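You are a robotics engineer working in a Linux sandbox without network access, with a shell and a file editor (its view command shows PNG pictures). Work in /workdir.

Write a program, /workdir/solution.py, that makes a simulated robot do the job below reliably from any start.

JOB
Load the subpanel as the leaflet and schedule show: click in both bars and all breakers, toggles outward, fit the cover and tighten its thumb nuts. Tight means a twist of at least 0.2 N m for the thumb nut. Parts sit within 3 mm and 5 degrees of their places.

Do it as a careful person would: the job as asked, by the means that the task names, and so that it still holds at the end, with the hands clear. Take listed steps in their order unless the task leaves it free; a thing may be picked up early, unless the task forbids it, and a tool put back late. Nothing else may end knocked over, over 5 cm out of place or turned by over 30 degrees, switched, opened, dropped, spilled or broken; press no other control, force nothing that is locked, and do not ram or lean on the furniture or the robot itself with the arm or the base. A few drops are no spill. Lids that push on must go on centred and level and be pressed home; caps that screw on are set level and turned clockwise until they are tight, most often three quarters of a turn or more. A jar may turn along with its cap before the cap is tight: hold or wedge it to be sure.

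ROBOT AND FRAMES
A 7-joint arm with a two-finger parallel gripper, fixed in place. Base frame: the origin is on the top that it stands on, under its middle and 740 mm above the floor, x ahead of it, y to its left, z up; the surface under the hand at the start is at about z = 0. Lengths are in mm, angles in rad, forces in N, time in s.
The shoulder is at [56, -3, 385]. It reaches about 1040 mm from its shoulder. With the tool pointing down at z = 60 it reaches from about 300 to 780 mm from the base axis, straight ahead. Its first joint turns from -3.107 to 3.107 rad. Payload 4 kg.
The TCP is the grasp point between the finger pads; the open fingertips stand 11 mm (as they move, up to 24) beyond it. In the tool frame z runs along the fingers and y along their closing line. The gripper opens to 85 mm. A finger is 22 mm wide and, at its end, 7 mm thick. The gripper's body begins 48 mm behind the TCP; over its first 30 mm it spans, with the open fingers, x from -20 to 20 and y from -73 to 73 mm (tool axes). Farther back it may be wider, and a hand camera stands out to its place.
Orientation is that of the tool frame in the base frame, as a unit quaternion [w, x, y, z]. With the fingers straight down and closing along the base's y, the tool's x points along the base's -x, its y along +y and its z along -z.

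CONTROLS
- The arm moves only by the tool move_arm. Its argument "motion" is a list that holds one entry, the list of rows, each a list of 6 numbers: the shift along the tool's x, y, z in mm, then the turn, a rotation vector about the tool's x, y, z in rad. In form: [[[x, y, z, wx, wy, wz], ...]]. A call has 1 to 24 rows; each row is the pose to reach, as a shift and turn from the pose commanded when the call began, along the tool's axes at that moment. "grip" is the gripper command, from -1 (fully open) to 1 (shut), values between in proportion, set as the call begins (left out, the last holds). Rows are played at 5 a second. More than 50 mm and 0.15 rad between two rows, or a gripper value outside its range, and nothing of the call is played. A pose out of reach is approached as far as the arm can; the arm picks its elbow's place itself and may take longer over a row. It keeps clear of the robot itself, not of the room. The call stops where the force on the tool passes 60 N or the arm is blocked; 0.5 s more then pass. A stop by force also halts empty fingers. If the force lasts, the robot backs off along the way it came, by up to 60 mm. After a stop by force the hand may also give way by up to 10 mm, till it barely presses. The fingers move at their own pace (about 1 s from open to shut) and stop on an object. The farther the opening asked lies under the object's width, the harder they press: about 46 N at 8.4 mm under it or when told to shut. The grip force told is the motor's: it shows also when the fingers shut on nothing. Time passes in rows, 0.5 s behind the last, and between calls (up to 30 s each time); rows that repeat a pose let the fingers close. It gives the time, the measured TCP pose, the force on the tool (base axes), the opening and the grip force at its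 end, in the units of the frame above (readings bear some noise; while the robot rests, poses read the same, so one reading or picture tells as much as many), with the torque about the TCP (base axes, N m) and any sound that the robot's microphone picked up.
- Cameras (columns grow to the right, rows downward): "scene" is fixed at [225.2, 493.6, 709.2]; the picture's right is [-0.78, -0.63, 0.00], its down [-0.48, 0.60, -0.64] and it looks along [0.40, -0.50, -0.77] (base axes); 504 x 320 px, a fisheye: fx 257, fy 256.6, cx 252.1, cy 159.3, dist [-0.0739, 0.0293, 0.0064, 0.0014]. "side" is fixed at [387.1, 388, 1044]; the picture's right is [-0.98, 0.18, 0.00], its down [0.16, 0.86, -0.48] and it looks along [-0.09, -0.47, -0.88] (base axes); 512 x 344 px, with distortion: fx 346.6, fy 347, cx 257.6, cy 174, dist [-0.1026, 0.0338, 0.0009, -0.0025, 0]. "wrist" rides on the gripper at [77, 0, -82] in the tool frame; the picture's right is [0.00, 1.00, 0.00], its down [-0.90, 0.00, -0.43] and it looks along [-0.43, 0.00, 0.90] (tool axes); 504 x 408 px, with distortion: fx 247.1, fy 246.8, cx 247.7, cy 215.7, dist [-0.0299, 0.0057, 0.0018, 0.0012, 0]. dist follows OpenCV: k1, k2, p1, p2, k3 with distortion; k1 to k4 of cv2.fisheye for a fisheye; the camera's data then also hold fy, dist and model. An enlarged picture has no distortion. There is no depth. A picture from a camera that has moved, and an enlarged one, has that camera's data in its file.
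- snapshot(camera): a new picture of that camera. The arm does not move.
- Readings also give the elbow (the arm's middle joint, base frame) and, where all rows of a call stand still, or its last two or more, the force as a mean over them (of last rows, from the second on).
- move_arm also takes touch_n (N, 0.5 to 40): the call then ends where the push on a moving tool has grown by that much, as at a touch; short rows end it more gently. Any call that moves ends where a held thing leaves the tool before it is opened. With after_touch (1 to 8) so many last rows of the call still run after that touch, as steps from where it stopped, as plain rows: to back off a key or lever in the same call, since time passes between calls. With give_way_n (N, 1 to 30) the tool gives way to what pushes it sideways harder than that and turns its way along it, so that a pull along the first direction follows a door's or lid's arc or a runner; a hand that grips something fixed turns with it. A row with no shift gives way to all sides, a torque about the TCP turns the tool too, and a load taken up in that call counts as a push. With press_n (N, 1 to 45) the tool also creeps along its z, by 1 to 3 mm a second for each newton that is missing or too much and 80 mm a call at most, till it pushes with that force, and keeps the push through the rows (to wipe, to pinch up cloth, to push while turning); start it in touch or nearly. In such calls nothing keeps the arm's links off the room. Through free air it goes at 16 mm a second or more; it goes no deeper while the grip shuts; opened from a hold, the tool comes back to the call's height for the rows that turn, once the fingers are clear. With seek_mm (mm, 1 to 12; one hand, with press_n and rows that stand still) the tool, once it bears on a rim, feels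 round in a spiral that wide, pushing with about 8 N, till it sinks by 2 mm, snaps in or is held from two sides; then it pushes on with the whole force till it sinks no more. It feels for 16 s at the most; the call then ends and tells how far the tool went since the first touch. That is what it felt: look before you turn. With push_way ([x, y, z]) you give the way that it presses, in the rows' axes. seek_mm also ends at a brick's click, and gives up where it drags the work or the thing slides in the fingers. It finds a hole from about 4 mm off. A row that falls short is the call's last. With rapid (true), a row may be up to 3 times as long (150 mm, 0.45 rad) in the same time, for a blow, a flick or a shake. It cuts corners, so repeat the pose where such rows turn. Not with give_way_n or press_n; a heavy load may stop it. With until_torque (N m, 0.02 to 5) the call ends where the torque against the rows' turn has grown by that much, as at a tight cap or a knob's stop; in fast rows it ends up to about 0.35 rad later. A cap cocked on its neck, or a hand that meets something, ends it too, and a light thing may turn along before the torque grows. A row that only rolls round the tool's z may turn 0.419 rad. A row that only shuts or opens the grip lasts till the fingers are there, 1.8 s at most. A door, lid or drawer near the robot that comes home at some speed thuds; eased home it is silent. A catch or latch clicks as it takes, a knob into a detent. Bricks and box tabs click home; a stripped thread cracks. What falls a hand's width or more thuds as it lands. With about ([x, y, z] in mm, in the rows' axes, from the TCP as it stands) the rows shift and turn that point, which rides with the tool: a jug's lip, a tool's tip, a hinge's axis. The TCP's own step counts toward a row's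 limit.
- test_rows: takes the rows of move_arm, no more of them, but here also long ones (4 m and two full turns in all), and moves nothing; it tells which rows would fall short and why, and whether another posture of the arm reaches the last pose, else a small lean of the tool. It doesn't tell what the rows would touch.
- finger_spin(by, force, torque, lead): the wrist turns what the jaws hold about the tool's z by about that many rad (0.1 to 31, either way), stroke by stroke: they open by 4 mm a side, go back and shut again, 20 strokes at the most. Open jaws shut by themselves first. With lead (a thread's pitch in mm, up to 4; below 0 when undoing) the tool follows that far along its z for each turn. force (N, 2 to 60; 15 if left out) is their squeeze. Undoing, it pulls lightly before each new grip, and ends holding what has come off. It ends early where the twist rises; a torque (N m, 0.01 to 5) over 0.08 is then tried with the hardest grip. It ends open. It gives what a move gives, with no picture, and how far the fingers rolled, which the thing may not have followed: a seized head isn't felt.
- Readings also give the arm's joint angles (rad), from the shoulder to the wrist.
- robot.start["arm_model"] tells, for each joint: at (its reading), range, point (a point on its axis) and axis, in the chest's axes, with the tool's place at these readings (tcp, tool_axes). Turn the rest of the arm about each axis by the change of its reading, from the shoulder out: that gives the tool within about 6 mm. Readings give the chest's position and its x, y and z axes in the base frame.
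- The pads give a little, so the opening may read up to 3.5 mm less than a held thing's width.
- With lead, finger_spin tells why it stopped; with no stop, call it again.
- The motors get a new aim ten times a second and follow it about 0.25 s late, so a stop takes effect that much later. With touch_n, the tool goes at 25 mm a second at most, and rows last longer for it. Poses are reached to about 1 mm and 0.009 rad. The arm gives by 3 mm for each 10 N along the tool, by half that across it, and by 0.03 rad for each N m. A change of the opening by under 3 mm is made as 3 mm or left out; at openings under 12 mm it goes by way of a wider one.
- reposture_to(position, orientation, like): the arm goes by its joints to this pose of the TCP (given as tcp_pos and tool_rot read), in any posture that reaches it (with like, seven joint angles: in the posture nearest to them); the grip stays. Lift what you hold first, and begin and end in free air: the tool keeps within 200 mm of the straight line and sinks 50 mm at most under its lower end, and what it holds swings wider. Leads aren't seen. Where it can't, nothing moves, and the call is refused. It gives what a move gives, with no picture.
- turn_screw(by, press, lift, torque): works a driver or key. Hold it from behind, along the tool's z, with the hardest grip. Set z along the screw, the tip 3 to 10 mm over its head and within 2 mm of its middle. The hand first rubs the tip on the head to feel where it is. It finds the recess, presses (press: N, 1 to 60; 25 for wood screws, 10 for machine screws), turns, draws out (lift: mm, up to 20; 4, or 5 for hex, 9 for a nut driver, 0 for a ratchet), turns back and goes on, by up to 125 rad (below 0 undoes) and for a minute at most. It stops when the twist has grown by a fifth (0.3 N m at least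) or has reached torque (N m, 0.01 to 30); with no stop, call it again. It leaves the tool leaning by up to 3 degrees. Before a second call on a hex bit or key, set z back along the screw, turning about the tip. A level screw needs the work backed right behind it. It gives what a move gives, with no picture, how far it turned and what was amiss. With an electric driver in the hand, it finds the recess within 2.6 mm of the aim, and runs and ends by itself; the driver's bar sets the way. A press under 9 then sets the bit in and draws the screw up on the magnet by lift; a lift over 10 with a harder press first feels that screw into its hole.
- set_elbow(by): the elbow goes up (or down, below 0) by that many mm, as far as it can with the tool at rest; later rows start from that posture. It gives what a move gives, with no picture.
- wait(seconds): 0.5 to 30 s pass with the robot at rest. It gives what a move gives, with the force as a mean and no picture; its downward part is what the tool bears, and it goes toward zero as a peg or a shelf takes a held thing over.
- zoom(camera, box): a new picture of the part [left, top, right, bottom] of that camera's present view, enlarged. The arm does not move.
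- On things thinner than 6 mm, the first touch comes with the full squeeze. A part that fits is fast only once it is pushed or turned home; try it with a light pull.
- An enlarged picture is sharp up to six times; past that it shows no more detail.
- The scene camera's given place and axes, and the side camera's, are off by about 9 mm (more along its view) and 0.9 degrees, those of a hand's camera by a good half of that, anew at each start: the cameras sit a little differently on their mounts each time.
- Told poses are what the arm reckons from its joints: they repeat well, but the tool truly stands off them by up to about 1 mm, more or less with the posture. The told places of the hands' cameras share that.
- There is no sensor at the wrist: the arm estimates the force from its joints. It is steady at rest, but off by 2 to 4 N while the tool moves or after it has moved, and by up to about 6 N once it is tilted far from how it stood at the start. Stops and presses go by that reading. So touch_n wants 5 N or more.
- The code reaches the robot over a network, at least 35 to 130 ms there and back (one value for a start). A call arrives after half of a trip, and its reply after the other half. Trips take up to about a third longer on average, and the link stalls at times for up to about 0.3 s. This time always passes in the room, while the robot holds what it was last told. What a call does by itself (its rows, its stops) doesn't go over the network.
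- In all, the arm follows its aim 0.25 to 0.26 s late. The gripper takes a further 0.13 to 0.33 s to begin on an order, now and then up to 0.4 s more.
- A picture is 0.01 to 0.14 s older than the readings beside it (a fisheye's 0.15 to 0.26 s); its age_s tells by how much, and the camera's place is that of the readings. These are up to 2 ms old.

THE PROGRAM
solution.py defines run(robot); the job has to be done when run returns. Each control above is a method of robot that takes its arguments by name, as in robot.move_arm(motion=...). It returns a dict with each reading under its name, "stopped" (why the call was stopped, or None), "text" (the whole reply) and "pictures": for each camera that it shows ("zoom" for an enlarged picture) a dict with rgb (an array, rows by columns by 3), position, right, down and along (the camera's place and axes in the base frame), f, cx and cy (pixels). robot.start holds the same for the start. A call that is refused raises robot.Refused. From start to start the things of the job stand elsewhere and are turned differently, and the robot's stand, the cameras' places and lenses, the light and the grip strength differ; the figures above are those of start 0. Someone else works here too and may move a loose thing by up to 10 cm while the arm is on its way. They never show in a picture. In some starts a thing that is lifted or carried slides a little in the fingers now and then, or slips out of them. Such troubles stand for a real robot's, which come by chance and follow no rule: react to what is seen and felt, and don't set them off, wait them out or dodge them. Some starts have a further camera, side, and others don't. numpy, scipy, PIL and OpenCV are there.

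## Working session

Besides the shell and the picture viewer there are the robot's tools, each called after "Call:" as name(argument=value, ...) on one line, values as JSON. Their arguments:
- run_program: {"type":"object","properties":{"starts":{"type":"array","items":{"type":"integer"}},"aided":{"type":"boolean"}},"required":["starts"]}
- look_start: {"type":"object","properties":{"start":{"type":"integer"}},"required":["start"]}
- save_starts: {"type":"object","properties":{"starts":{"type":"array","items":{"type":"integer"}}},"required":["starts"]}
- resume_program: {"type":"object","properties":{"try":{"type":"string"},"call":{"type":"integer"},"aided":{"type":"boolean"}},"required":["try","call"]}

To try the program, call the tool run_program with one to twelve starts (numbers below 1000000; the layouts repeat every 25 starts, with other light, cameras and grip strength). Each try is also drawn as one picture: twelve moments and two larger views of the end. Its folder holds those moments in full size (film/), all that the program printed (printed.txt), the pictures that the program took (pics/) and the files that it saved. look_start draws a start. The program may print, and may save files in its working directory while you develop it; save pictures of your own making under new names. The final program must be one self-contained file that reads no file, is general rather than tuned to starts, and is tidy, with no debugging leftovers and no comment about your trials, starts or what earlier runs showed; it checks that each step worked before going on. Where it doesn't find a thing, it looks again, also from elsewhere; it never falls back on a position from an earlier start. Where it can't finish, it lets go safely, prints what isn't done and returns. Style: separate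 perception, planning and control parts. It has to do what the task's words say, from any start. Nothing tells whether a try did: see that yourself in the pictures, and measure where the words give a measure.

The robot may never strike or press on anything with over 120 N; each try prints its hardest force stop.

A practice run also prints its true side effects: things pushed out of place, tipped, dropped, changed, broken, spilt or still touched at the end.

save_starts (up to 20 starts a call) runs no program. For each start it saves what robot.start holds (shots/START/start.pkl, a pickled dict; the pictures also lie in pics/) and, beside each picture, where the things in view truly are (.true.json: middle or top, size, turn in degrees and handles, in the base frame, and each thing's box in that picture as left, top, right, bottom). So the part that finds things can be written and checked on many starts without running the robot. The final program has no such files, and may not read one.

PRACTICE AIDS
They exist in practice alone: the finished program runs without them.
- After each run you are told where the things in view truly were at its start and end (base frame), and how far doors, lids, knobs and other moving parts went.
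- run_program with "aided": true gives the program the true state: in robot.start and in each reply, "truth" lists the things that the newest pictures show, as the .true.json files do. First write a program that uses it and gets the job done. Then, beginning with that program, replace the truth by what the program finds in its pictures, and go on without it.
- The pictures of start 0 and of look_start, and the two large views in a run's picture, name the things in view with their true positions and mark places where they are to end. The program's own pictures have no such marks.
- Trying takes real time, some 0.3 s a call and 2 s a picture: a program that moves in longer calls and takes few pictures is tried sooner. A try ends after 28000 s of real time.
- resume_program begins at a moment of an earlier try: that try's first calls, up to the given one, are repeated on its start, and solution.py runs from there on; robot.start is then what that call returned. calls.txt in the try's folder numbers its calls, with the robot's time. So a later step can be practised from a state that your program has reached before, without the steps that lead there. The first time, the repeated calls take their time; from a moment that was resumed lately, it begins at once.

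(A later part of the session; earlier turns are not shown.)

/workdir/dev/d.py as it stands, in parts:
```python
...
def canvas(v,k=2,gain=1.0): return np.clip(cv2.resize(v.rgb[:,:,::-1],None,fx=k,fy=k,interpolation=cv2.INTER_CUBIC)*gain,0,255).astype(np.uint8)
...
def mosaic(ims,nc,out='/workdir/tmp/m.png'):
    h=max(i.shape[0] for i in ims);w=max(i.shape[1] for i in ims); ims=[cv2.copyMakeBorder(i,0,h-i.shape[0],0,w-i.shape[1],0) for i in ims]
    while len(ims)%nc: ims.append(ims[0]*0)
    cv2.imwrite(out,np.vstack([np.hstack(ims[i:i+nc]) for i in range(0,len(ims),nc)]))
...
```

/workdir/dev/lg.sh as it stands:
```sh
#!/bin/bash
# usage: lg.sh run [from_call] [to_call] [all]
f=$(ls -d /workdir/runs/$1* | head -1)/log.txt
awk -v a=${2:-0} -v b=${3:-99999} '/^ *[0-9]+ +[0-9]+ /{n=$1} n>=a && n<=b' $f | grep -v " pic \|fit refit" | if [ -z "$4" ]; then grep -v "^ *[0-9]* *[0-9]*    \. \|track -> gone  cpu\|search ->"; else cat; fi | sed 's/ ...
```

View /workdir/runs/060_start461/film.png

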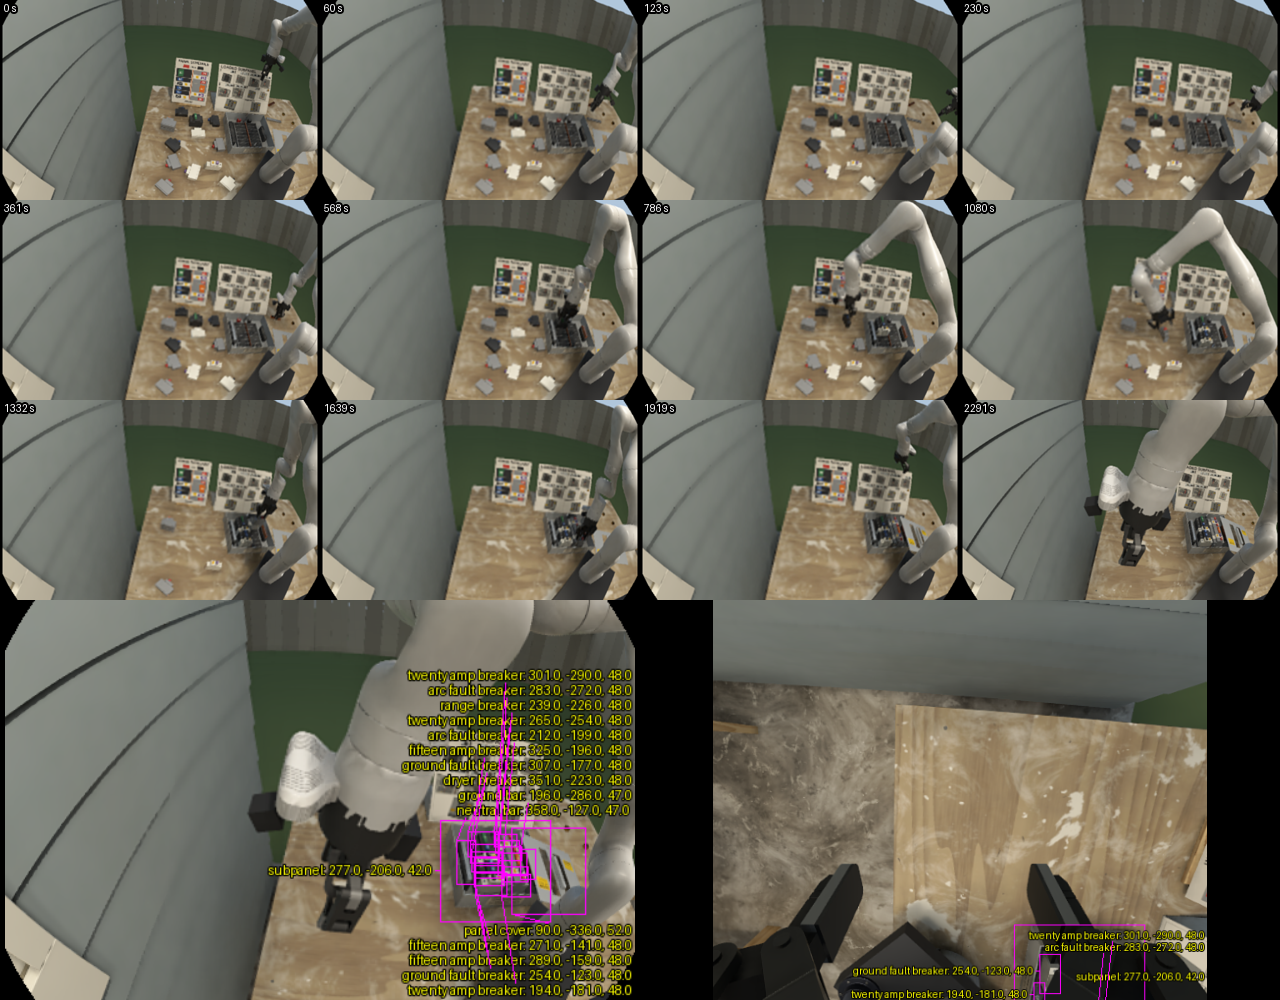

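```bash
cd /workdir && cat src/d_search.py
```

```text
# ======================================================================================
# Perception: searching the table for things
# ======================================================================================

def shade(rgb):
    """Lightness, warmth (red over blue) and greenness of colours, each on a log scale."""
    return np.log(np.asarray(rgb, np.float32) + 8) @ np.float32([[1 / 3, 1, -0.5], [1 / 3, 0, 1], [1 / 3, -1, -0.5]])


def table_shade(views):
    """The shade of the wooden top, which makes up the warmer part of the ground round the robot."""
    ground = np.array([radius * heading(angle) for radius in range(200, 600, 20) for angle in range(-90, 90, 3)])
    shades = np.vstack([shade(view.colours(ground[view.shows(ground, Boxes())])) for view in views])
    return np.median(shades[shades[:, 1] > np.percentile(shades[:, 1], 45)], axis=0)


class PlanMap:
    """The edges and tints that several pictures agree on, as seen from straight above, level by level."""
    WAYS = 12
    GREY, NOT_GREY, WARM, NOT_WARM = range(WAYS, WAYS + 4)

    def __init__(self, views, table, low, high, cell, blockers=Boxes()):
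        self.views, self.table, self.blockers = views, table, blockers
        self.low, self.cell = np.array(low[:2], float), cell
        self.size = ((np.array(high[:2]) - self.low) / cell).astype(int) // 4 * 4
        self.levels = {}

    def layer(self, view, height):
        """One picture laid flat at this height: edge directions (as doubled angles), warmth and weight."""
        columns, rows = ((np.arange(n // 4) * 4 + 1.5) * self.cell + start for n, start in zip(self.size, self.low))
        points = np.stack(np.meshgrid(columns, rows, height), -1)[:, :, 0]
        steepness = unit(view.eye - points)[..., 2]
        usable = view.frames(points, 6) & (steepness > 0.55)
        if not usable.any():
            return 0.0
        usable[usable] = ~(view.fingers.grown(3) + self.blockers).hide(points[usable], view.eye)
        weight = cv2.erode((usable * steepness ** 4).astype(np.float32), np.ones((2, 2)))
        pixels, weight = (cv2.resize(a.astype(np.float32), self.size) for a in (view.project(points), weight))
        per_cell = self.cell * view.focal[0] / (view.eye[2] - height)
        flat = view.sample(cv2.GaussianBlur(view.tone, (0, 0), 0.4 * per_cell), pixels)
        dx, dy = cv2.Sobel(flat, -1, 1, 0, scale=1 / 8), cv2.Sobel(flat, -1, 0, 1, scale=1 / 8)
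        xx, yy, xy = (cv2.transform(a * b, np.ones((1, 3))) for a, b in ((dx, dx), (dy, dy), (dx, dy)))
        energy = xx + yy + 0.45 ** 2
        warmth = 2 * np.log(flat[..., 0] / flat[..., 2]) - self.table[1]
        return np.stack([(xx - yy) / energy, 2 * xy / energy, warmth, np.ones_like(xx)]) * weight

    def level(self, height):
        """Votes (up to 100) in each cell for an edge facing each of the ways, and for the tints."""
        if height not in self.levels:
            total = np.zeros((4, *self.size[::-1]), np.float32)
            for view in self.views:
                total += self.layer(view, height)
            cos, sin, warmth, sure = total / (total[3] + 0.03)
            doubled = 2 * np.pi * np.arange(self.WAYS) / self.WAYS
            edges = [np.maximum(cos * np.cos(a) + sin * np.sin(a), -0.2) for a in doubled]
            grey, warm = (np.clip(10 * sign * warmth - 1.4, -1, 1) * sure for sign in (-1, 1))
            self.levels[height] = [(100 * image).astype(np.int16) for image in edges + [grey, -grey, warm, -warm]]
        return self.levels[height]

    def match(self, shape, rest, count):
        """The most likely poses of a shape that rests like this."""
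        points, facing, tint = plan_marks(shape, rest)
        levels = [self.level(int(round(z / 8) * 8)) for z in points[:, 2]]
        radius = np.linalg.norm(points[:, :2], axis=1).max()
        pad = int(radius / self.cell) + 2
        padded = {id(level): [np.pad(image, pad) for image in level] for level in {id(l): l for l in levels}.values()}
        width, depth = self.size
        best, best_yaw = np.zeros((depth, width), np.int16), np.zeros((depth, width), np.float32)
        for yaw in np.arange(-180, 180, np.degrees(1.5 * self.cell / radius)):
            cells = np.rint(apply(turn(Z, yaw), points)[:, :2] / self.cell).astype(int) + pad
            ways = np.rint((facing + np.radians(yaw)) / np.pi * self.WAYS).astype(int) % self.WAYS
            votes = np.zeros_like(best)
            for level, channel, (u, v) in zip(levels, np.where(tint, tint, ways), cells):
                votes += padded[id(level)][channel][v:v + depth, u:u + width]
            best_yaw[votes > best] = yaw
            np.maximum(best, votes, out=best)
        found = []
        for _ in range(count):
            v, u = np.unravel_index(best.argmax(), best.shape)
            if best[v, u] < 15 * len(points):
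                break
            pose = shift(*(self.low + self.cell * np.array([u, v])), 0) @ turn(Z, best_yaw[v, u]) @ rest
            found.append(Fit(pose, best[v, u] / 100 / len(points)))
            cv2.circle(best, (int(u), int(v)), int(max(0.3 * radius, 12) / self.cell), 0, -1)
        return found


def plan_marks(shape, rest):
    """What a resting shape shows from above: points, with the way that the edge there faces or
    else the tint to be found there. Points just round the shape are to show the table."""
    def some(rows, count):
        return np.resize(dice.permutation(rows), (count * bool(len(rows)), 5))

    dice = np.random.default_rng(0)
    points, tangents = apply(rest, shape.points), shape.tangents @ rest[:3, :3].T
    upper = shape.outline & (abs(tangents[:, 2]) < 0.1) & (points[:, 2] > 1)
    for side in range(0, 360, 90):
        eye = apply(inverse(rest), 5000 * Z + 100 * heading(side))
        upper &= ~shape.body.grown(-0.15).hide(shape.sharp + 0.5 * rest[2, :3], eye)
    marks = [some(np.column_stack([points, np.arctan2(tangents[:, 0], -tangents[:, 1]), 0 * upper])[upper], 96)]

    body, margin = shape.body.at(rest), 2 + 0.03 * shape.radius
    spots = dice.uniform(-1, 1, (3000, 3)) * (shape.radius + 4 * margin) * (X + Y)
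    tops = spots + body.top(spots)[:, None] * Z
    around = np.array([body.top(spots + margin * k * heading(a)) > 0 for k in (1, 3) for a in range(0, 360, 45)])
    warm = (shape.warm.at(rest).distance(tops) < 1.5).any(0)
    inner = around[:8].all(0) & (tops[:, 2] > 0)
    beside = around[8:].any(0) & ~around[:8].any(0) & (tops[:, 2] == 0)
    outside = PlanMap.NOT_GREY if (inner & ~warm).any() else PlanMap.NOT_WARM
    for chosen, tint in ((inner & ~warm, PlanMap.GREY), (inner & warm, PlanMap.WARM), (beside, outside)):
        marks.append(some(np.column_stack([tops, 0 * warm, tint + 0 * warm])[chosen], 32))
    marks = np.vstack(marks)
    return marks[:, :3], marks[:, 3], marks[:, 4].astype(int)


class SpaceMap:
    """Votes throughout a space for edges that the known solids don't account for, and for blank
    faces where those should show edges. With them a shape is found at any height and slant."""
    RISE, LEVELS, SLANTS = 8, 18, 260
    BLANK = PlanMap.WAYS

    def __init__(self, views, table, low, high, cell, solids):
        known = Shape(solids[np.linalg.norm(solids.half, axis=1) < 300], step=4)
        plans = [PlanMap(pictures, table, low, high, cell, solids)
                 for pictures in (views, [view.sketch(known) for view in views])]
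        heights = self.RISE * np.arange(self.LEVELS)
        seen, due = (np.stack([plan.level(height)[:self.BLANK] for height in heights], 1) for plan in plans)
        edges = np.maximum(seen, -10) * (1 - np.clip(due / 100, 0, 1))
        self.votes = np.vstack([edges, [np.minimum(due.max(0), 50) - seen.max(0)]]).astype(np.int16)
        self.low, self.cell = plans[0].low, np.array([cell, cell, self.RISE])

    def match(self, shape):
        """For each way that the shape may be turned, the pose that suits best; the likeliest first."""
        pad, found = (shape.radius / self.cell).astype(int) + 2, []
        padded = np.pad(self.votes, [(0, 0)] + [(n, n) for n in pad[::-1]])
        padded[:, :pad[2]] = -100
        _, height, depth, width = np.subtract(self.votes.shape, (0, 4, 0, 0))
        for k in range(self.SLANTS):
            slant = np.degrees(np.arccos(1 - (2 * k + 1) / self.SLANTS))
            rest = turn(Y, slant) @ turn(Z, 137.5 * k) @ shift(-shape.middle)
            points, facing = space_marks(shape, rest)
            for yaw in np.arange(0, 360, np.degrees(1.7 * self.cell[0] / shape.radius)):
                cells = np.rint(apply(turn(Z, yaw), points) / self.cell).astype(int) + pad
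                ways = np.rint((facing + np.radians(yaw)) / np.pi * PlanMap.WAYS).astype(int) % PlanMap.WAYS
                votes = np.zeros((height, depth, width), np.int16)
                for channel, (u, v, w) in itertools.zip_longest(ways, cells.tolist(), fillvalue=self.BLANK):
                    votes += padded[channel, w:w + height, v:v + depth, u:u + width]
                spot = np.unravel_index(votes.argmax(), votes.shape)[::-1] * self.cell + [*self.low, 0]
                found.append(Fit(shift(spot) @ turn(Z, yaw) @ rest, votes.max() / np.sqrt(len(points))))
        return [each.pose for each in sorted(found, key=lambda each: -each.score)]


def space_marks(shape, rest):
    """What a slanting shape shows from above: points on its edges and then on its faces, and the ways
    that the edges face."""
    def thinned(points, share):
        return np.unique(np.rint(points[:, :2] / (share * shape.radius)), axis=0, return_index=True)[1]

    eye, tangents = shape.middle + 5000 * rest[2, :3], shape.tangents @ rest[:3, :3].T
    seen = shape.outline & (abs(tangents[:, 2]) < 0.75)
    seen &= ~shape.body.grown(-0.15).hide(shape.sharp + 0.5 * rest[2, :3], eye)
    edges = apply(rest, shape.points[seen])
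    faces = np.vstack([shape.body.faces(share)[0] for share in (0.25, 0.5, 0.75)])
    faces = apply(rest, faces[~shape.body.hide(faces, eye)])
    faces = faces[np.linalg.norm((faces[:, None] - edges)[..., :2], axis=2).min(1) > 5]
    some = thinned(edges, 0.16)
    return np.vstack([edges[some], faces[thinned(faces, 0.2)]]), np.arctan2(tangents[:, 0], -tangents[:, 1])[seen][some]


def shown_share(view, shape, pose, blockers):
    return view.shows(apply(pose, shape.points[::len(shape.points) // 30 + 1]) + 0.5 * Z, blockers).mean()


def covered(view, points, blockers):
    """Tells round which points on the table a picture shows enough to find a part there."""
    framed = np.all([view.shows(points + 30 * heading(angle), Boxes()) for angle in range(0, 360, 90)], axis=0)
    return framed & view.shows(points, blockers) & (unit(view.eye - points)[:, 2] > 0.72)


def best_views(views, shape, pose, blockers, count=3):
    """The pictures that show most of a thing, and most sharply."""
    worth = np.array([shown_share(view, shape, pose, blockers) ** 2 / view.grain(pose[:3, 3]) for view in views])
    return [views[i] for i in np.argsort(-worth)[:count] if worth[i] > 0.15 * worth.max()]


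def face_shades(boxes, share, solids, views, steepest=-0.5):
    """The shades that pictures show on the faces of some boxes; `steepest` leaves out upright faces."""
    points, normals = boxes.faces(share)
    shades = [np.zeros((0, 3))]
    for view in views:
        facing = points[((unit(view.eye - points) * normals).sum(1) > 0.35) & (normals[:, 2] > steepest)]
        shades.append(shade(view.colours(facing[view.shows(facing, solids)])))
    return np.vstack(shades)


def breaker_misfits(model, pose, views, blockers, table):
    """How badly the colours of body and toggle suit each kind of breaker of this width."""
    boxes = model.shape.body.at(pose)
    body = face_shades(boxes[:2], 0.6, boxes + blockers, views, steepest=0.5)
    toggle = np.vstack([face_shades(boxes[2:3], share, boxes + blockers, views) for share in (0.45, 0.7)])
    toggle = toggle[np.argsort(toggle[:, 0])[:len(toggle) // 2]]        # the lighter half may be its numerals
    misfits = {}
    for kind in (kind for kind in KINDS if kind.model is model):
        misfits[kind] = abs(np.median(body[:, 0]) - table[0] - kind.lightness) if len(body) else 0.5
        if len(body) and len(toggle):
            seen, due = np.array([np.median(toggle, 0) - np.median(body, 0), kind.toggle]) * [0.4, 1, 2]
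            misfits[kind] += np.linalg.norm(seen - due * np.clip(seen @ due / (due @ due), 0.6, 1.6))
        else:
            misfits[kind] += 0.25
    return misfits


def screw_evidence(shape, pose, views, blockers):
    """Above 0 where the pictures show screws on the bar's top or a plain bottom, below 0 for the opposite."""
    along = np.arange(5 - shape.high[1], shape.high[1] - 5, 0.5).reshape(-1, 20)
    evidence = 0.0
    for view, (height, sign) in itertools.product(views, ((17.6, 1), (-0.2, -1))):
        points = apply(pose, along[..., None] * Y + height * Z)
        slant = sign * unit(view.eye - points[:, 10]) @ pose[:3, 2]
        usable = (slant > 0.3) & (view.grain(points[0, 0]) < 2.2 * slant)
        usable &= view.shows(points[:, 0], blockers) & view.shows(points[:, -1], blockers)
        if usable.sum() >= 3:
            profile = shade(view.colours(points[usable])).mean(0)
            ripple = np.linalg.norm(np.fft.rfft(profile, axis=0)[1:4]) / 10
            evidence += sign * np.clip(np.log(ripple / 0.025), -1, 1)
    return evidence


@dataclass(eq=False)
class Part:
    model: Model
    pose: np.ndarray
    score: float = 0.0
    misfits: dict = field(default_factory=dict)     # how badly it suits each kind
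    grain: float = np.inf                           # mm per pixel in the sharpest picture of it
    screws: float = 0.0                             # how clearly a bar's screws were seen

    @property
    def kind(self):
        return min(self.misfits, key=self.misfits.get)

    @property
    def sharp(self):
        return self.grain < (1.5 if self.model is PLATE else 1.0)

    @property
    def certain(self):
        """Whether it was seen so well that no other kind comes near, nor is a bar's top in doubt."""
        best, second, *_ = *sorted(self.misfits.values()), np.inf
        return self.score > SURE and second > best + 0.15 and (self.model not in BARS or self.screws > 0.8)

    @property
    def lodged(self):
        """Whether it lies on or against something, and not flat on the table."""
        return abs(self.pose[2, :3]).max() < 0.999 or self.body.corners()[:, 2].min() > 3.5

    @property
    def middle(self):
        return apply(self.pose, self.model.shape.middle)

    @property
    def body(self):
        return self.model.shape.body.at(self.pose)

    @property
    def hull(self):
        """The body, with the cover counted as one block."""
        return box(145, 125, (0, 18)).at(self.pose) if self.model is PLATE else self.body


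def leading(guesses):
    """The guesses that are promising and not far behind a rival at the same spot."""
    middles, scores = np.array([guess.middle[:2] for guess in guesses]), np.array([guess.score for guess in guesses])
    return [guess for guess, middle in zip(guesses, middles)
            if guess.score > max(0.3, scores[np.linalg.norm(middles - middle, axis=1) < 25].max() - 0.12)]


def judge(model, guess, views, blockers, table):
    """Fits a part near the guess. But for its toggle, a breaker has the same outline either way round."""
    views = best_views(views, model.shape, guess, blockers)
    yaws = (0, 180) if model in BREAKERS else (0,)
    return max((score_part(model, guess @ turn(Z, yaw), views, blockers, table) for yaw in yaws),
               key=lambda part: part.score)


def score_part(model, guess, views, blockers, table):
    """The part that fits near the guess, scored by its edges and its colours."""
    shape = model.shape
    found = fit(shape, guess, views, FLAT, 5, blockers)
    if model is KNOB:       # only the edge of its collar tells which way up a nut lies
        other = fit(shape, found.pose @ about(shape.middle, OVER), views, FLAT, 5, blockers)
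        found = other if other.weight > 1.1 * found.weight + 20 else found
    part = Part(model, found.pose, misfits={kind: 0.0 for kind in KINDS if kind.model is model})
    shades = face_shades(part.body[:2] if model in BREAKERS else part.body, 0.7, part.body + blockers, views)
    if found.score > 0.2 and len(shades):
        tint = [0, 1, model is KNOB] if len(shape.warm) else [0, -1, 0]     # brass that glares turns yellow
        tinted = (shades - table) @ tint > 0.08
        part.score = found.score * min(1, found.seen / 0.2) * min(1, tinted.mean() / 0.7)
        part.grain = min(view.grain(part.middle) for view in views)
    if part.score and model in BREAKERS:
        part.misfits = breaker_misfits(model, part.pose, views, blockers, table)
        part.score -= 0.25 * min(part.misfits[part.kind], 0.8)
    if part.score and model in BARS:
        part.screws = screw_evidence(shape, part.pose, views, blockers)
        if part.screws < 0:
            part.pose, part.screws = part.pose @ about(8.5 * Z, turn(Y, 180)), -part.screws
    return part


class Scene:
    """What is known of the worktop: the panel, the boards behind it, and the parts."""
    FAMILIES = ((PLATE,), BREAKERS, (LONG,), (SHORT,), (KNOB,))

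    def __init__(self, table):
        self.table = table
        self.panel, self.boards = None, {}
        self.loose, self.fitted = [], []
        self.vanished = []      # parts that were no longer where they had been seen

    def fixtures(self):
        return solid(STAND, FENCE.at(self.panel), *(shape.body.at(pose) for shape, pose in self.boards.items()))

    def solids(self, without=None, with_panel=True):
        parts = [part.body for part in self.loose + self.fitted if part is not without]
        return solid(self.fixtures(), *parts, *([PANEL.body.at(self.panel)] if with_panel else []))

    def assembly(self):
        """The shape of the panel with the bars and the breakers that are in it."""
        parts = solid(*(part.body for part in self.fitted if part.model in BARS + BREAKERS)).at(inverse(self.panel))
        return Shape(PANEL.body + parts, step=7, bevel=0.35, drawn=PANEL.drawn + parts)

    def count_fitted(self, part, seat):
        part.pose = seat
        self.loose.remove(part)
        self.fitted.append(part)

    def move_panel(self, pose):
        """Takes over a newer sighting of the panel, which stays flat on the table."""
        pose = flattened(pose)
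        for part in self.fitted:
            part.pose = pose @ inverse(self.panel) @ part.pose
        self.panel = pose

    def region(self):
        corners = box(630, (-400, 440), 0).at(self.panel).corners()
        return np.maximum(corners.min(0)[:2], REACH[0]), np.minimum(corners.max(0)[:2], REACH[1])

    def ground(self):
        """Points all over the part of the worktop where something may lie within reach."""
        points = apply(self.panel, [(x, y, 10) for x in range(-600, 601, 40) for y in range(-340, 421, 40)])
        taken = (self.fixtures() + PANEL_HULL.at(self.panel)).distance(points).min(0) < 15
        return points[~taken & (np.linalg.norm((points - SHOULDER)[:, :2], axis=1) < 900)]

    def candidates(self, kind, doubtful):
        """The loose parts that are of this kind, or may be for all that was seen of them."""
        family = next(family for family in self.FAMILIES if kind.model in family)
        return [part for part in self.loose
                if part.kind is kind or part.model in family and (doubtful or not part.sharp)]

    def panel_guesses(self, views):
        return [found.pose for found in PlanMap(views, self.table, *REACH, 5.0).match(PANEL, SAME, 3)]

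    def find_boards(self, views):
        """Looks for the leaflet and the schedule, which stand behind the panel and face its front."""
        guesses = [self.panel @ shift(x, y, 0) for x in range(-500, 501, 40) for y in range(200, 321, 40)]
        self.boards = {}
        for shape in (LEAFLET, SCHEDULE_BOARD):
            blockers = self.fixtures() + PANEL_HULL.at(self.panel)
            fits = [fit(shape, guess, best_views(views, shape, guess, blockers, 2), FLAT, 30, blockers)
                    for guess, gap in zip(guesses, shape.body.gaps(guesses, blockers)) if gap > -15]
            found = max(fits, key=lambda each: each.weight, default=Fit(SAME))
            if found.score > 0.35:
                self.boards[shape] = found.pose

    def track(self, views):
        """Refits the loose parts in view, and drops those that are no longer there."""
        for part in self.loose:
            blockers = self.solids(without=part)
            if max(shown_share(view, part.model.shape, part.pose, blockers) for view in views) > 0.75:
                now = judge(part.model, part.pose, views, blockers, self.table)
                if now.score > LIKELY and now.grain < 1.5 * part.grain:
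                    vars(part).update(vars(now))
                elif now.score < UNLIKELY:
                    self.vanished.append(part)
        self.loose = [part for part in self.loose if part not in self.vanished]

    def search(self, views, low, high, models, thorough=False):
        """Adds the parts of these models that the pictures show in a region, or corrects them.
        A thorough search also tries the places and the ways to lie that only a fall brings about."""
        fixed, plan = self.fixtures() + PANEL_HULL.at(self.panel), None
        for family in self.FAMILIES:
            if not any(model in models and self.due(model) for model in family):
                continue
            if PLATE in family:
                self.search_map(PlanMap(views, self.table, low, high, 5.0, fixed), family, thorough)
            else:
                plan = plan or PlanMap(views, self.table, low, high, 3.0, fixed if thorough else fixed + self.cover())
                self.search_map(plan, family, thorough)
        for model in MODELS:
            if sum(part.model is model and part.score > SURE for part in self.loose) >= self.due(model):
                self.loose = [part for part in self.loose if part.model is not model or part.score > SURE]

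    def search_space(self, views, low, high, place, needed):
        """Adds and returns a part for this place that lies anyhow on or against the known things, if there is one."""
        def refit(pose):
            return fit(shape, fit(shape, pose, views, ANY_WAY, 5, solids).pose, views, ANY_WAY, 3, solids)

        def rests(poses, leeway):
            return abs(shape.body.gaps(poses, solids + TABLE)) < leeway

        model, shape, solids = place.kind.model, place.kind.model.shape, self.solids()
        solids = solids[solids.distance((low + high)[None] / 2)[:, 0] < np.linalg.norm(high - low)]
        space = SpaceMap(views, self.table, low, high, max(3.0, shape.radius / 25), solids)
        guesses = np.array(space.match(shape)[:3000])
        guesses = [*guesses[rests(guesses, 8)][:120], *place.seats(self.panel)[:2]]
        fits = sorted(map(refit, guesses), key=lambda each: -each.weight)[:10]
        fits += [refit(each.pose @ about(shape.middle, turn(axis, 180))) for each in fits for axis in (X, Y, Z)]
        found = max((each for each in fits if rests(each.pose, 3.5)), key=lambda each: each.weight, default=Fit(SAME))
        if found.score > needed and (part := score_part(model, found.pose, views, solids, self.table)).score > UNLIKELY:
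            self.loose.append(part)
            return part
        return None

    def due(self, model):
        """How many parts of this model are still to be fitted."""
        return sum(place.kind.model is model for place in PLACES) - sum(part.model is model for part in self.fitted)

    def cover(self):
        return solid(*(part.hull for part in self.loose if part.model is PLATE))

    def search_map(self, plan, family, thorough):
        guesses = [Part(model, found.pose, found.score) for model in family
                   for rest in model.rests(model.lying + model.fallen * thorough)
                   for found in plan.match(model.shape, rest, 20 if family is BREAKERS else 6)]
        rivals = {}
        for guess in leading([guess for guess in guesses if guess.body.gaps(SAME, plan.blockers)[0] > -7]):
            beside = [part.body for part in self.loose if part.body.gaps(SAME, guess.body)[0] > -4]
            part = judge(guess.model, guess.pose, plan.views, solid(plan.blockers, *beside), self.table)
            rivals[part] = np.clip(guess.score - LIKELY, 0, 0.17) * (family is BREAKERS)
        for part in sorted(rivals, key=lambda rival: -rival.score):
            on_cover = part.model is not PLATE and part.body.gaps(SAME, self.cover())[0] < -3
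            needed = SURE if on_cover else LIKELY - rivals[part]        # less where the plan speaks strongly for it
            if part.score > needed and part.body.gaps(SAME, plan.blockers)[0] > -3:
                self.admit(replace(part, pose=shift(2 * on_cover * Z) @ part.pose))

    def admit(self, part):
        """Takes a sighting in, unless it overlaps a part that is better founded."""
        def merit(sighting):
            return sighting.score * {LONG: 0.6, SHORT: 0.6, KNOB: 0.45}.get(sighting.model, 1)

        clashes = [other for other in self.loose if part.body.gaps(SAME, other.body)[0] < -4
                   or part.model is other.model is PLATE]
        if all(merit(part) > merit(other) and part.grain < 1.5 * other.grain for other in clashes):
            self.loose = [other for other in self.loose if other not in clashes] + [part]


SURE, LIKELY, UNLIKELY = 0.5, 0.33, 0.2     # scores
PLAINLY, FAINTLY = 0.47, 0.4                # scores at which a part that may lie anyhow counts as seen
REACH = (-450, -950), (950, 950)
```

```bash
cd /workdir && cat > tmp/c461.py <<'E'
import sys; sys.path.insert(0,'/workdir/dev'); from d import *
vs=RVS('060_start461',850,877); print([v.n for v in vs])
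mosaic([canvas(v,1) for v in vs[:12]],4)
E
python tmp/c461.py; W=200 dev/lg.sh 060_start461 846 878 all | cut -c1-200 | head -40; sed -n 100,260p src/b_things.py
```

```text
[855, 858, 860, 862, 864, 866, 868, 871, 873, 875, 877]
 846 1665 . 1 p [ -36.3 -392. 29. ] F [-0.2 0. -0.2] Tz 0.37 op 28.2 q [-2. 0.9 -0.2 2. 0.6 0.3 0.3] el 640
 847 1666 . 1 grip=1.0 p [ -36.1 -391.9 29. ] F [ 1. 0.6 -0.2] Tz 0.44 op 16.0 q [-2. 0.9 -0.2 2. 0.6 0.3 0.3] el 640
 848 1667 . 3 p [ -36. -391.1 48.3] F [-0.4 0.7 -5.6] Tz -0.03 op 16.0 q [-2. 0.9 -0.2 2. 0.6 0.3 0.3] el 655
 848 1667 pick_up -> w=16 tilt=0 cpu=0.1
 849 1670 . 21 p [ 153.2 -356. 142.5] F [-0.5 1. 0.6] Tz 0.13 op 0.0 q [-1.6 0.6 -0.3 2.1 0.4 0.5 -0. ] el 728 stopped in row 12: the held thing left the tool; the commanded pose is now the measured o
 850 1672 . wait seconds=0.5 p [ 153.2 -356.1 142.5] F [-0.4 1.3 0.3] Tz 0.14 op 0.0 q [-1.6 0.6 -0.3 2.1 0.4 0.5 -0. ] el 728
 850 1672 SETBACK it slipped out of the fingers
 850 1672 PRINT cover, on the studs: it slipped out of the fingers; trying again
 850 1672 recover 
 851 1673 . 1 grip=0.53 p [ 153.2 -356. 142.5] F [-0.5 1.4 0.5] Tz 0.13 op 19.8 q [-1.6 0.6 -0.3 2.1 0.4 0.5 -0. ] el 728
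 852 1674 . 4 p [ 110.8 -331.6 239.2] F [ 1.9 1.5 -0.1] Tz -0.19 op 19.8 q [-2.4 0.4 -1. 2.3 0.2 0.5 0.8] el 769
 853 1676 . set_elbow by=300 p [ 110.8 -331.5 239.3] F [1.3 1.8 0.1] Tz -0.13 op 19.8 q [-2.3 0.3 -0.7 2.3 -0.1 0.5 1.2] el 783 OOR row 1
 854 1678 . 1 grip=-1.0 p [ 110.8 -331.6 239.3] F [1.4 1.8 0.1] Tz -0.14 op 85.1 q [-2.3 0.3 -0.7 2.3 -0.1 0.5 1.2] el 783
 855 1678 track -> gone <thumb nut [ 15 -302 15] +y s=0.63 g=1.1> <thumb nut [ -86 -480 15] +y s=0.54 g=1.1> cpu=0.1
 855 1678 search -> 3 cpu=0.2
 856 1680 . 6 p [ 105.1 -364.4 309.9] F [ 0. 2. -1.3] Tz -0.21 op 85.1 q [-2.3 0.4 -0.9 1.9 0. 1. 1.7] el 767
 857 1682 . set_elbow by=300 p [ 105. -364.3 309.5] F [-0.4 1.8 -1.1] Tz -0.09 op 85.1 q [-2.1 0.3 -0.5 1.9 -0.2 1. 1.9] el 781 OOR row 1
 859 1684 . 5 p [ 224. -380.3 303.1] F [0.5 2.1 0. ] Tz 0.16 op 85.1 q [-1.4 0.5 -0.4 1.6 0.3 1.3 1.4] el 748
 861 1686 . 6 p [ 195.7 -341.3 310.1] F [ 0.7 1.7 -0.5] Tz 0.16 op 85.1 q [-1.6 0.4 -0.6 1.8 0.3 1.1 2. ] el 776
 863 1690 . 17 p [ 14.6 -319.2 272.7] F [ 0.8 1.7 -1.3] Tz -0.27 op 85.1 q [-2.5 0.4 -0.2 2.2 -0.7 1. 1.8] el 775
 865 1692 . 7 p [ 105.3 -457.8 289.4] F [ 1.7 1.2 -1.6] Tz 0.08 op 85.1 q [-1.8 0.8 -0.3 1.3 -0.1 1.5 1.4] el 694
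 866 1692 fit rummage s=0.49 seen=1.36 [-1.6 0.6 0. -0. -0. -0.3]
 867 1725 . 9 p [ 244.9 -246.4 309. ] F [ 0. 1.7 -0.9] Tz 0.03 op 85.1 q [-1.8 0.3 -0.7 2. -0.1 1. 2. ] el 789
 869 1728 . 4 p [ 356.4 -245.1 298.5] F [-0.3 1. -1.4] Tz 0.19 op 85.1 q [-1. 0.6 -0.5 1.6 0.2 1.4 1.3] el 740
 870 1729 . set_elbow by=300 p [ 356.6 -244.9 298.5] F [ 0.4 2. -2.4] Tz 0.21 op 85.1 q [-0.9 0.5 -0.3 1.6 0.1 1.4 1.4] el 746 OOR row 1
 872 1732 . 11 p [ 307.3 -132.3 301.4] F [-0.3 0.8 -0.4] Tz 0.11 op 85.1 q [-0.8 0.2 -0.6 2.1 0.4 1.1 2.2] el 795
 874 1736 . 19 p [ 121.8 -199.4 266.3] F [ 1. 2.4 -0.6] Tz -0.16 op 85.1 q [-2.1 0.3 0.1 2.5 -0.7 1. 2.7] el 790
 876 1738 . 5 p [ 230.2 -324.7 282.1] F [ 0.2 2.2 -0.8] Tz 0.04 op 85.1 q [-1.3 0.6 0.1 1.7 -0.4 1.4 1.7] el 742
 877 1738 fit rummage s=0.55 seen=1.87 [-0. -0.7 0. 0. -0. 0.1]
 877 1738 tour 
 878 1770 . 5 p [ 171. -460.4 247.4] F [-0.4 1.4 -0.1] Tz 0.2 op 85.1 q [-1.1 0.6 0.3 1.6 -0. 1.1 1.5] el 728
    bus = box(2.4, 89.5, (SLOT_FLOOR, 25.4))
    body = solid(box(144.8, 124.8, (0, 4)), walls, slots, bus, bar_holder(-BAR_COLUMN, 70),
                 bar_holder(BAR_COLUMN, 45), mirrored(box((27.3, 52.3), (98, 115), (4, 29)), X))
    studs = mirrored(box(5.5, (STUD - 5.5, STUD + 5.5), (4, COVER_SEAT))
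                     + box(3, (STUD - 3, STUD + 3), (COVER_SEAT, STUD_TOP)), Y)
    return Shape(body + studs + mirrored(box((33, 47), (100, 114), (29, 35)), X), step=9, drawn=body, warm=bus)


def cover_shape():
    plate = solid(mirrored(box((64.1, 145), 125, (0, 2)), X), mirrored(box(64.1, (91, 125), (0, 2)), Y),
                  box(19.1, 91, (0, 2)))
    holes = [(np.array([0, side * STUD, 2.0]), 3.9) for side in (-1, 1)]
    return Shape(plate + box(8, 66, (2, 18)), step=8, rings=holes, drawn=plate)


def breaker_shape(poles):
    """Origin under its middle; the toggle sits toward +x, which is to face outward."""
    half = poles * PITCH / 2 - 0.3
    feet = [box(38, (y - 11, y + 11), (0, 5.4)) for y in PITCH * (np.arange(poles) - (poles - 1) / 2)]
    body = solid(box(38, half, (5.4, 44)), box(21, half, (44, 58)), box((1.2, 13.9), half - 4.3, (58, 68)), *feet)
    return Shape(body, step=4, bevel=0.35)


def bar_shape(length, terminals, copper):
    """Origin under its middle, long along y, the screws on top and the wire holes in the sides."""
    body, rings = box(7, length / 2, (0, 17)), []
    for y in 10.16 * (np.arange(terminals) - (terminals - 1) / 2):
        rings += [(np.array([0, y, 18]), 2.9)] + [(np.array([x, y, 8.5]), 1.9, X) for x in (-7, 7)]
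    return Shape(body + box(3, length / 2 - 6, (17, 18)), step=4, bevel=0.15, rings=rings, drawn=body,
                 warm=body if copper else Boxes())


def nut_shape():
    """A head with flats on a narrow collar."""
    body = solid(*[part.at(turn(Z, angle)) for part in (box(13, 3.4, (4, 15)), box(7.8, 2, (0, 4)))
                   for angle in range(0, 180, 30)])
    rings = [(15 * Z, 13.3), (4 * Z, 13.3), (4 * Z, 8.0), (0 * Z, 8.0), (15 * Z, 3.3), (0 * Z, 3.3)]
    return Shape(body, step=2.5, drawn=Boxes(), rings=rings, warm=body)


def board_shape(width, span, lean, foot, printed):
    """A sheet that leans back from its foot, which is the origin, with printed fields."""
    sheet = box(width / 2, span, (-3, 0)).at(turn(X, 90 - lean))
    return Shape(sheet + foot, step=10, drawn=sheet + printed.at(turn(X, 90 - lean)))


PANEL, COVER, NUT = panel_shape(), cover_shape(), nut_shape()
SINGLE, DOUBLE = breaker_shape(1), breaker_shape(2)
LONG_BAR, SHORT_BAR = bar_shape(140, 13, copper=False), bar_shape(90, 8, copper=True)
LEAFLET = board_shape(420, (8, 308), 30, box(210, (5, 190), (0, 8)), box(200, (102, 189), (0, 0.3)))
STAND = solid(box((-90, 121), (-130, 216), (67, 101)), box(22, 22, (101, 1200)).at(shift(-55, 161, 0)),
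              *[box(127, 34, (0, 67)).at(turn(Z, angle)) for angle in range(0, 180, 30)],
              box(50, 50, (101, 440)).at(shift(60, 0, 0)))
TABLE = box(2000, 2000, (-50, -1))
PANEL_HULL = box(144.8, 124.8, (0, 65.6))
# The work keeps within this far of the panel, which stands in the middle of the worktop.
FENCE = mirrored(box((670, 2000), 2000, (0, 1200)), X) + mirrored(box(670, (540, 2000), (0, 1200)), Y)


def resting(shape, tip):
    """The pose in which the shape, tipped over like this, lies on the table above the origin."""
    corners = apply(tip, shape.body.corners())
    middle = (corners.min(0) + corners.max(0)) / 2
    return shift(-middle[0], -middle[1], -corners[:, 2].min()) @ tip


@dataclass(eq=False)
class Grip:
    pose: np.ndarray        # of the tool, in the part's frame
    width: float
    drawback: float = 0.0
    firm: bool = True       # whether the part can be pressed home by it
    play: float = 0.0       # how much wider the part may come to lie askew between the pads

    def opening(self, in_panel=False):
        """How far the fingers stand open to come to the part and to leave it."""
        return int(min(self.width + max(6 if in_panel else 12, self.play + 7), FULL_OPENING))


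def pinches(closing, width, toward_hand, tip, drawback=0.0, firm=True):
    """The two grips, one for each side of the camera, that put the fingertips' middle at `tip`."""
    return [Grip(frame(tip + fingertip(width) * toward_hand, side * np.cross(closing, toward_hand), -toward_hand),
                 width, drawback, firm) for side in (1, -1)]


def sine_cosine(degrees):
    return np.sin(np.radians(degrees)), np.cos(np.radians(degrees))


def breaker_grips(shape):
    """By the ends of the raised block, either within its width, to go in beside a neighbour, or
    clear of the table when it lies on its side; or else by the body or a shoulder."""
    half, grips = shape.high[1], pinches(X, 42, Z, 45.7 * Z)
    for side, angle in itertools.product((-1, 1), (8, 15, 22, 30, 37)):
        sin, cos = sine_cosine(angle)
        across = min(0, half - 1.7 - 11 * cos - 12.3 * sin / cos)
        grips += pinches(X, 42, side * sin * Y + cos * Z, side * across * Y + (45.7 + 11 * sin) * Z, 0.5 * sin * cos)
    for side, angle in itertools.product((-1, 1), range(0, 136, 15)):
        sin, cos = sine_cosine(angle)
        across = max(3.5 - half + 11 * abs(cos), half - 25)
        if 15 <= angle <= 105:
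            tip = side * across * Y + (45.7 + 11 * sin + 1.3 * max(0, -cos) * (half - across)) * Z
            grips += pinches(X, 42, side * sin * Y + cos * Z, tip, 0.5 * abs(cos))
        grips += pinches(X, 76, side * sin * Y + cos * Z, side * across * Y + 26 * Z, 0.8, False)
        grips += pinches(Y, 2 * half, side * sin * X + cos * Z, 12 * side * sin * X + (26 + 10 * cos) * Z, 0.8, False)
    for side, end, angle in itertools.product((-1, 1), (-1, 1), range(0, 76, 15)):
        sin, cos = sine_cosine(angle)
        tip = end * (23 + 11 * cos) * X + side * max(3.5 - half + 11 * sin, half - 25) * Y + 22 * Z
        grips += pinches(Z, 44, end * sin * X + side * cos * Y, tip, 1.2, False)
    return grips


def bar_grips(shape):
    """By the sides, which fits into the holder, or by top and bottom."""
    grips, end = [], shape.high[1] - 12
    for angle, along in itertools.product(range(-60, 61, 15), (-end, -16, 0, 16, end)):
        sin, cos = sine_cosine(angle)
        rise, drawback = 11 * abs(sin), 0.6 * sin ** 2 + abs(along) / 40
        grips += pinches(X, 14, sin * Y + cos * Z, (along - 4 * sin) * Y + (4.5 + rise) * Z, drawback, abs(along) < 20)
        for side in (-1, 1):
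            tip = (along - 4 * sin) * Y + side * (rise - 4.5) * X + 9 * Z
            grips += pinches(Z, 18, sin * Y + side * cos * X, tip, drawback, False)
    return grips


def tilted_grips(width, height, tilts, yaws, lead=4):
    """Grips from above across x, the fingertips' lowest corner at this height. The more they are tilted,
    the farther past the middle they reach, by `lead`."""
    grips = []
    for tilt, yaw in itertools.product(tilts, yaws):
        (sin, cos), spin = sine_cosine(tilt), turn(Z, yaw)
        tip = -np.clip(lead * sin, -7, 7) * Y + (height + 11 * abs(sin)) * Z
        grips += pinches(apply(spin, X), width, apply(spin, sin * Y + cos * Z), apply(spin, tip), 2 * sin ** 2)
    return grips


def nut_grips():
    """Across its flats, from either end. The most tilted ones turn it over, by way of standing it on its rim."""
    def family(height, tilts):
        return [grip for tilt in (0, *tilts, *np.negative(tilts))
                for grip in tilted_grips(25, height, [tilt], range(0, 180, 30), max(4, abs(tilt) / 11))]

    return family(4, (10, 20, 30, 38, 45, 60, 90)) + [
        replace(grip, pose=about(NUT.middle, OVER) @ grip.pose, firm=False) for grip in family(2.8, (20, 55, 65))]


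@dataclass(eq=False)
class Model:
    """A shape of part, with the ways that it can be gripped, lie on the table, and be turned in its place."""
    shape: Shape
    grips: list
    hover: float                # how far over its place it is held to be measured
    yaws: tuple = (0,)
    lying: tuple = (SAME,)      # how it may be found
    fallen: tuple = ()          # how else it may lie after a fall
    parked: tuple = (SAME,)     # how it may be set down

    def rests(self, tips):
        return [resting(self.shape, tip) for tip in tips]
```

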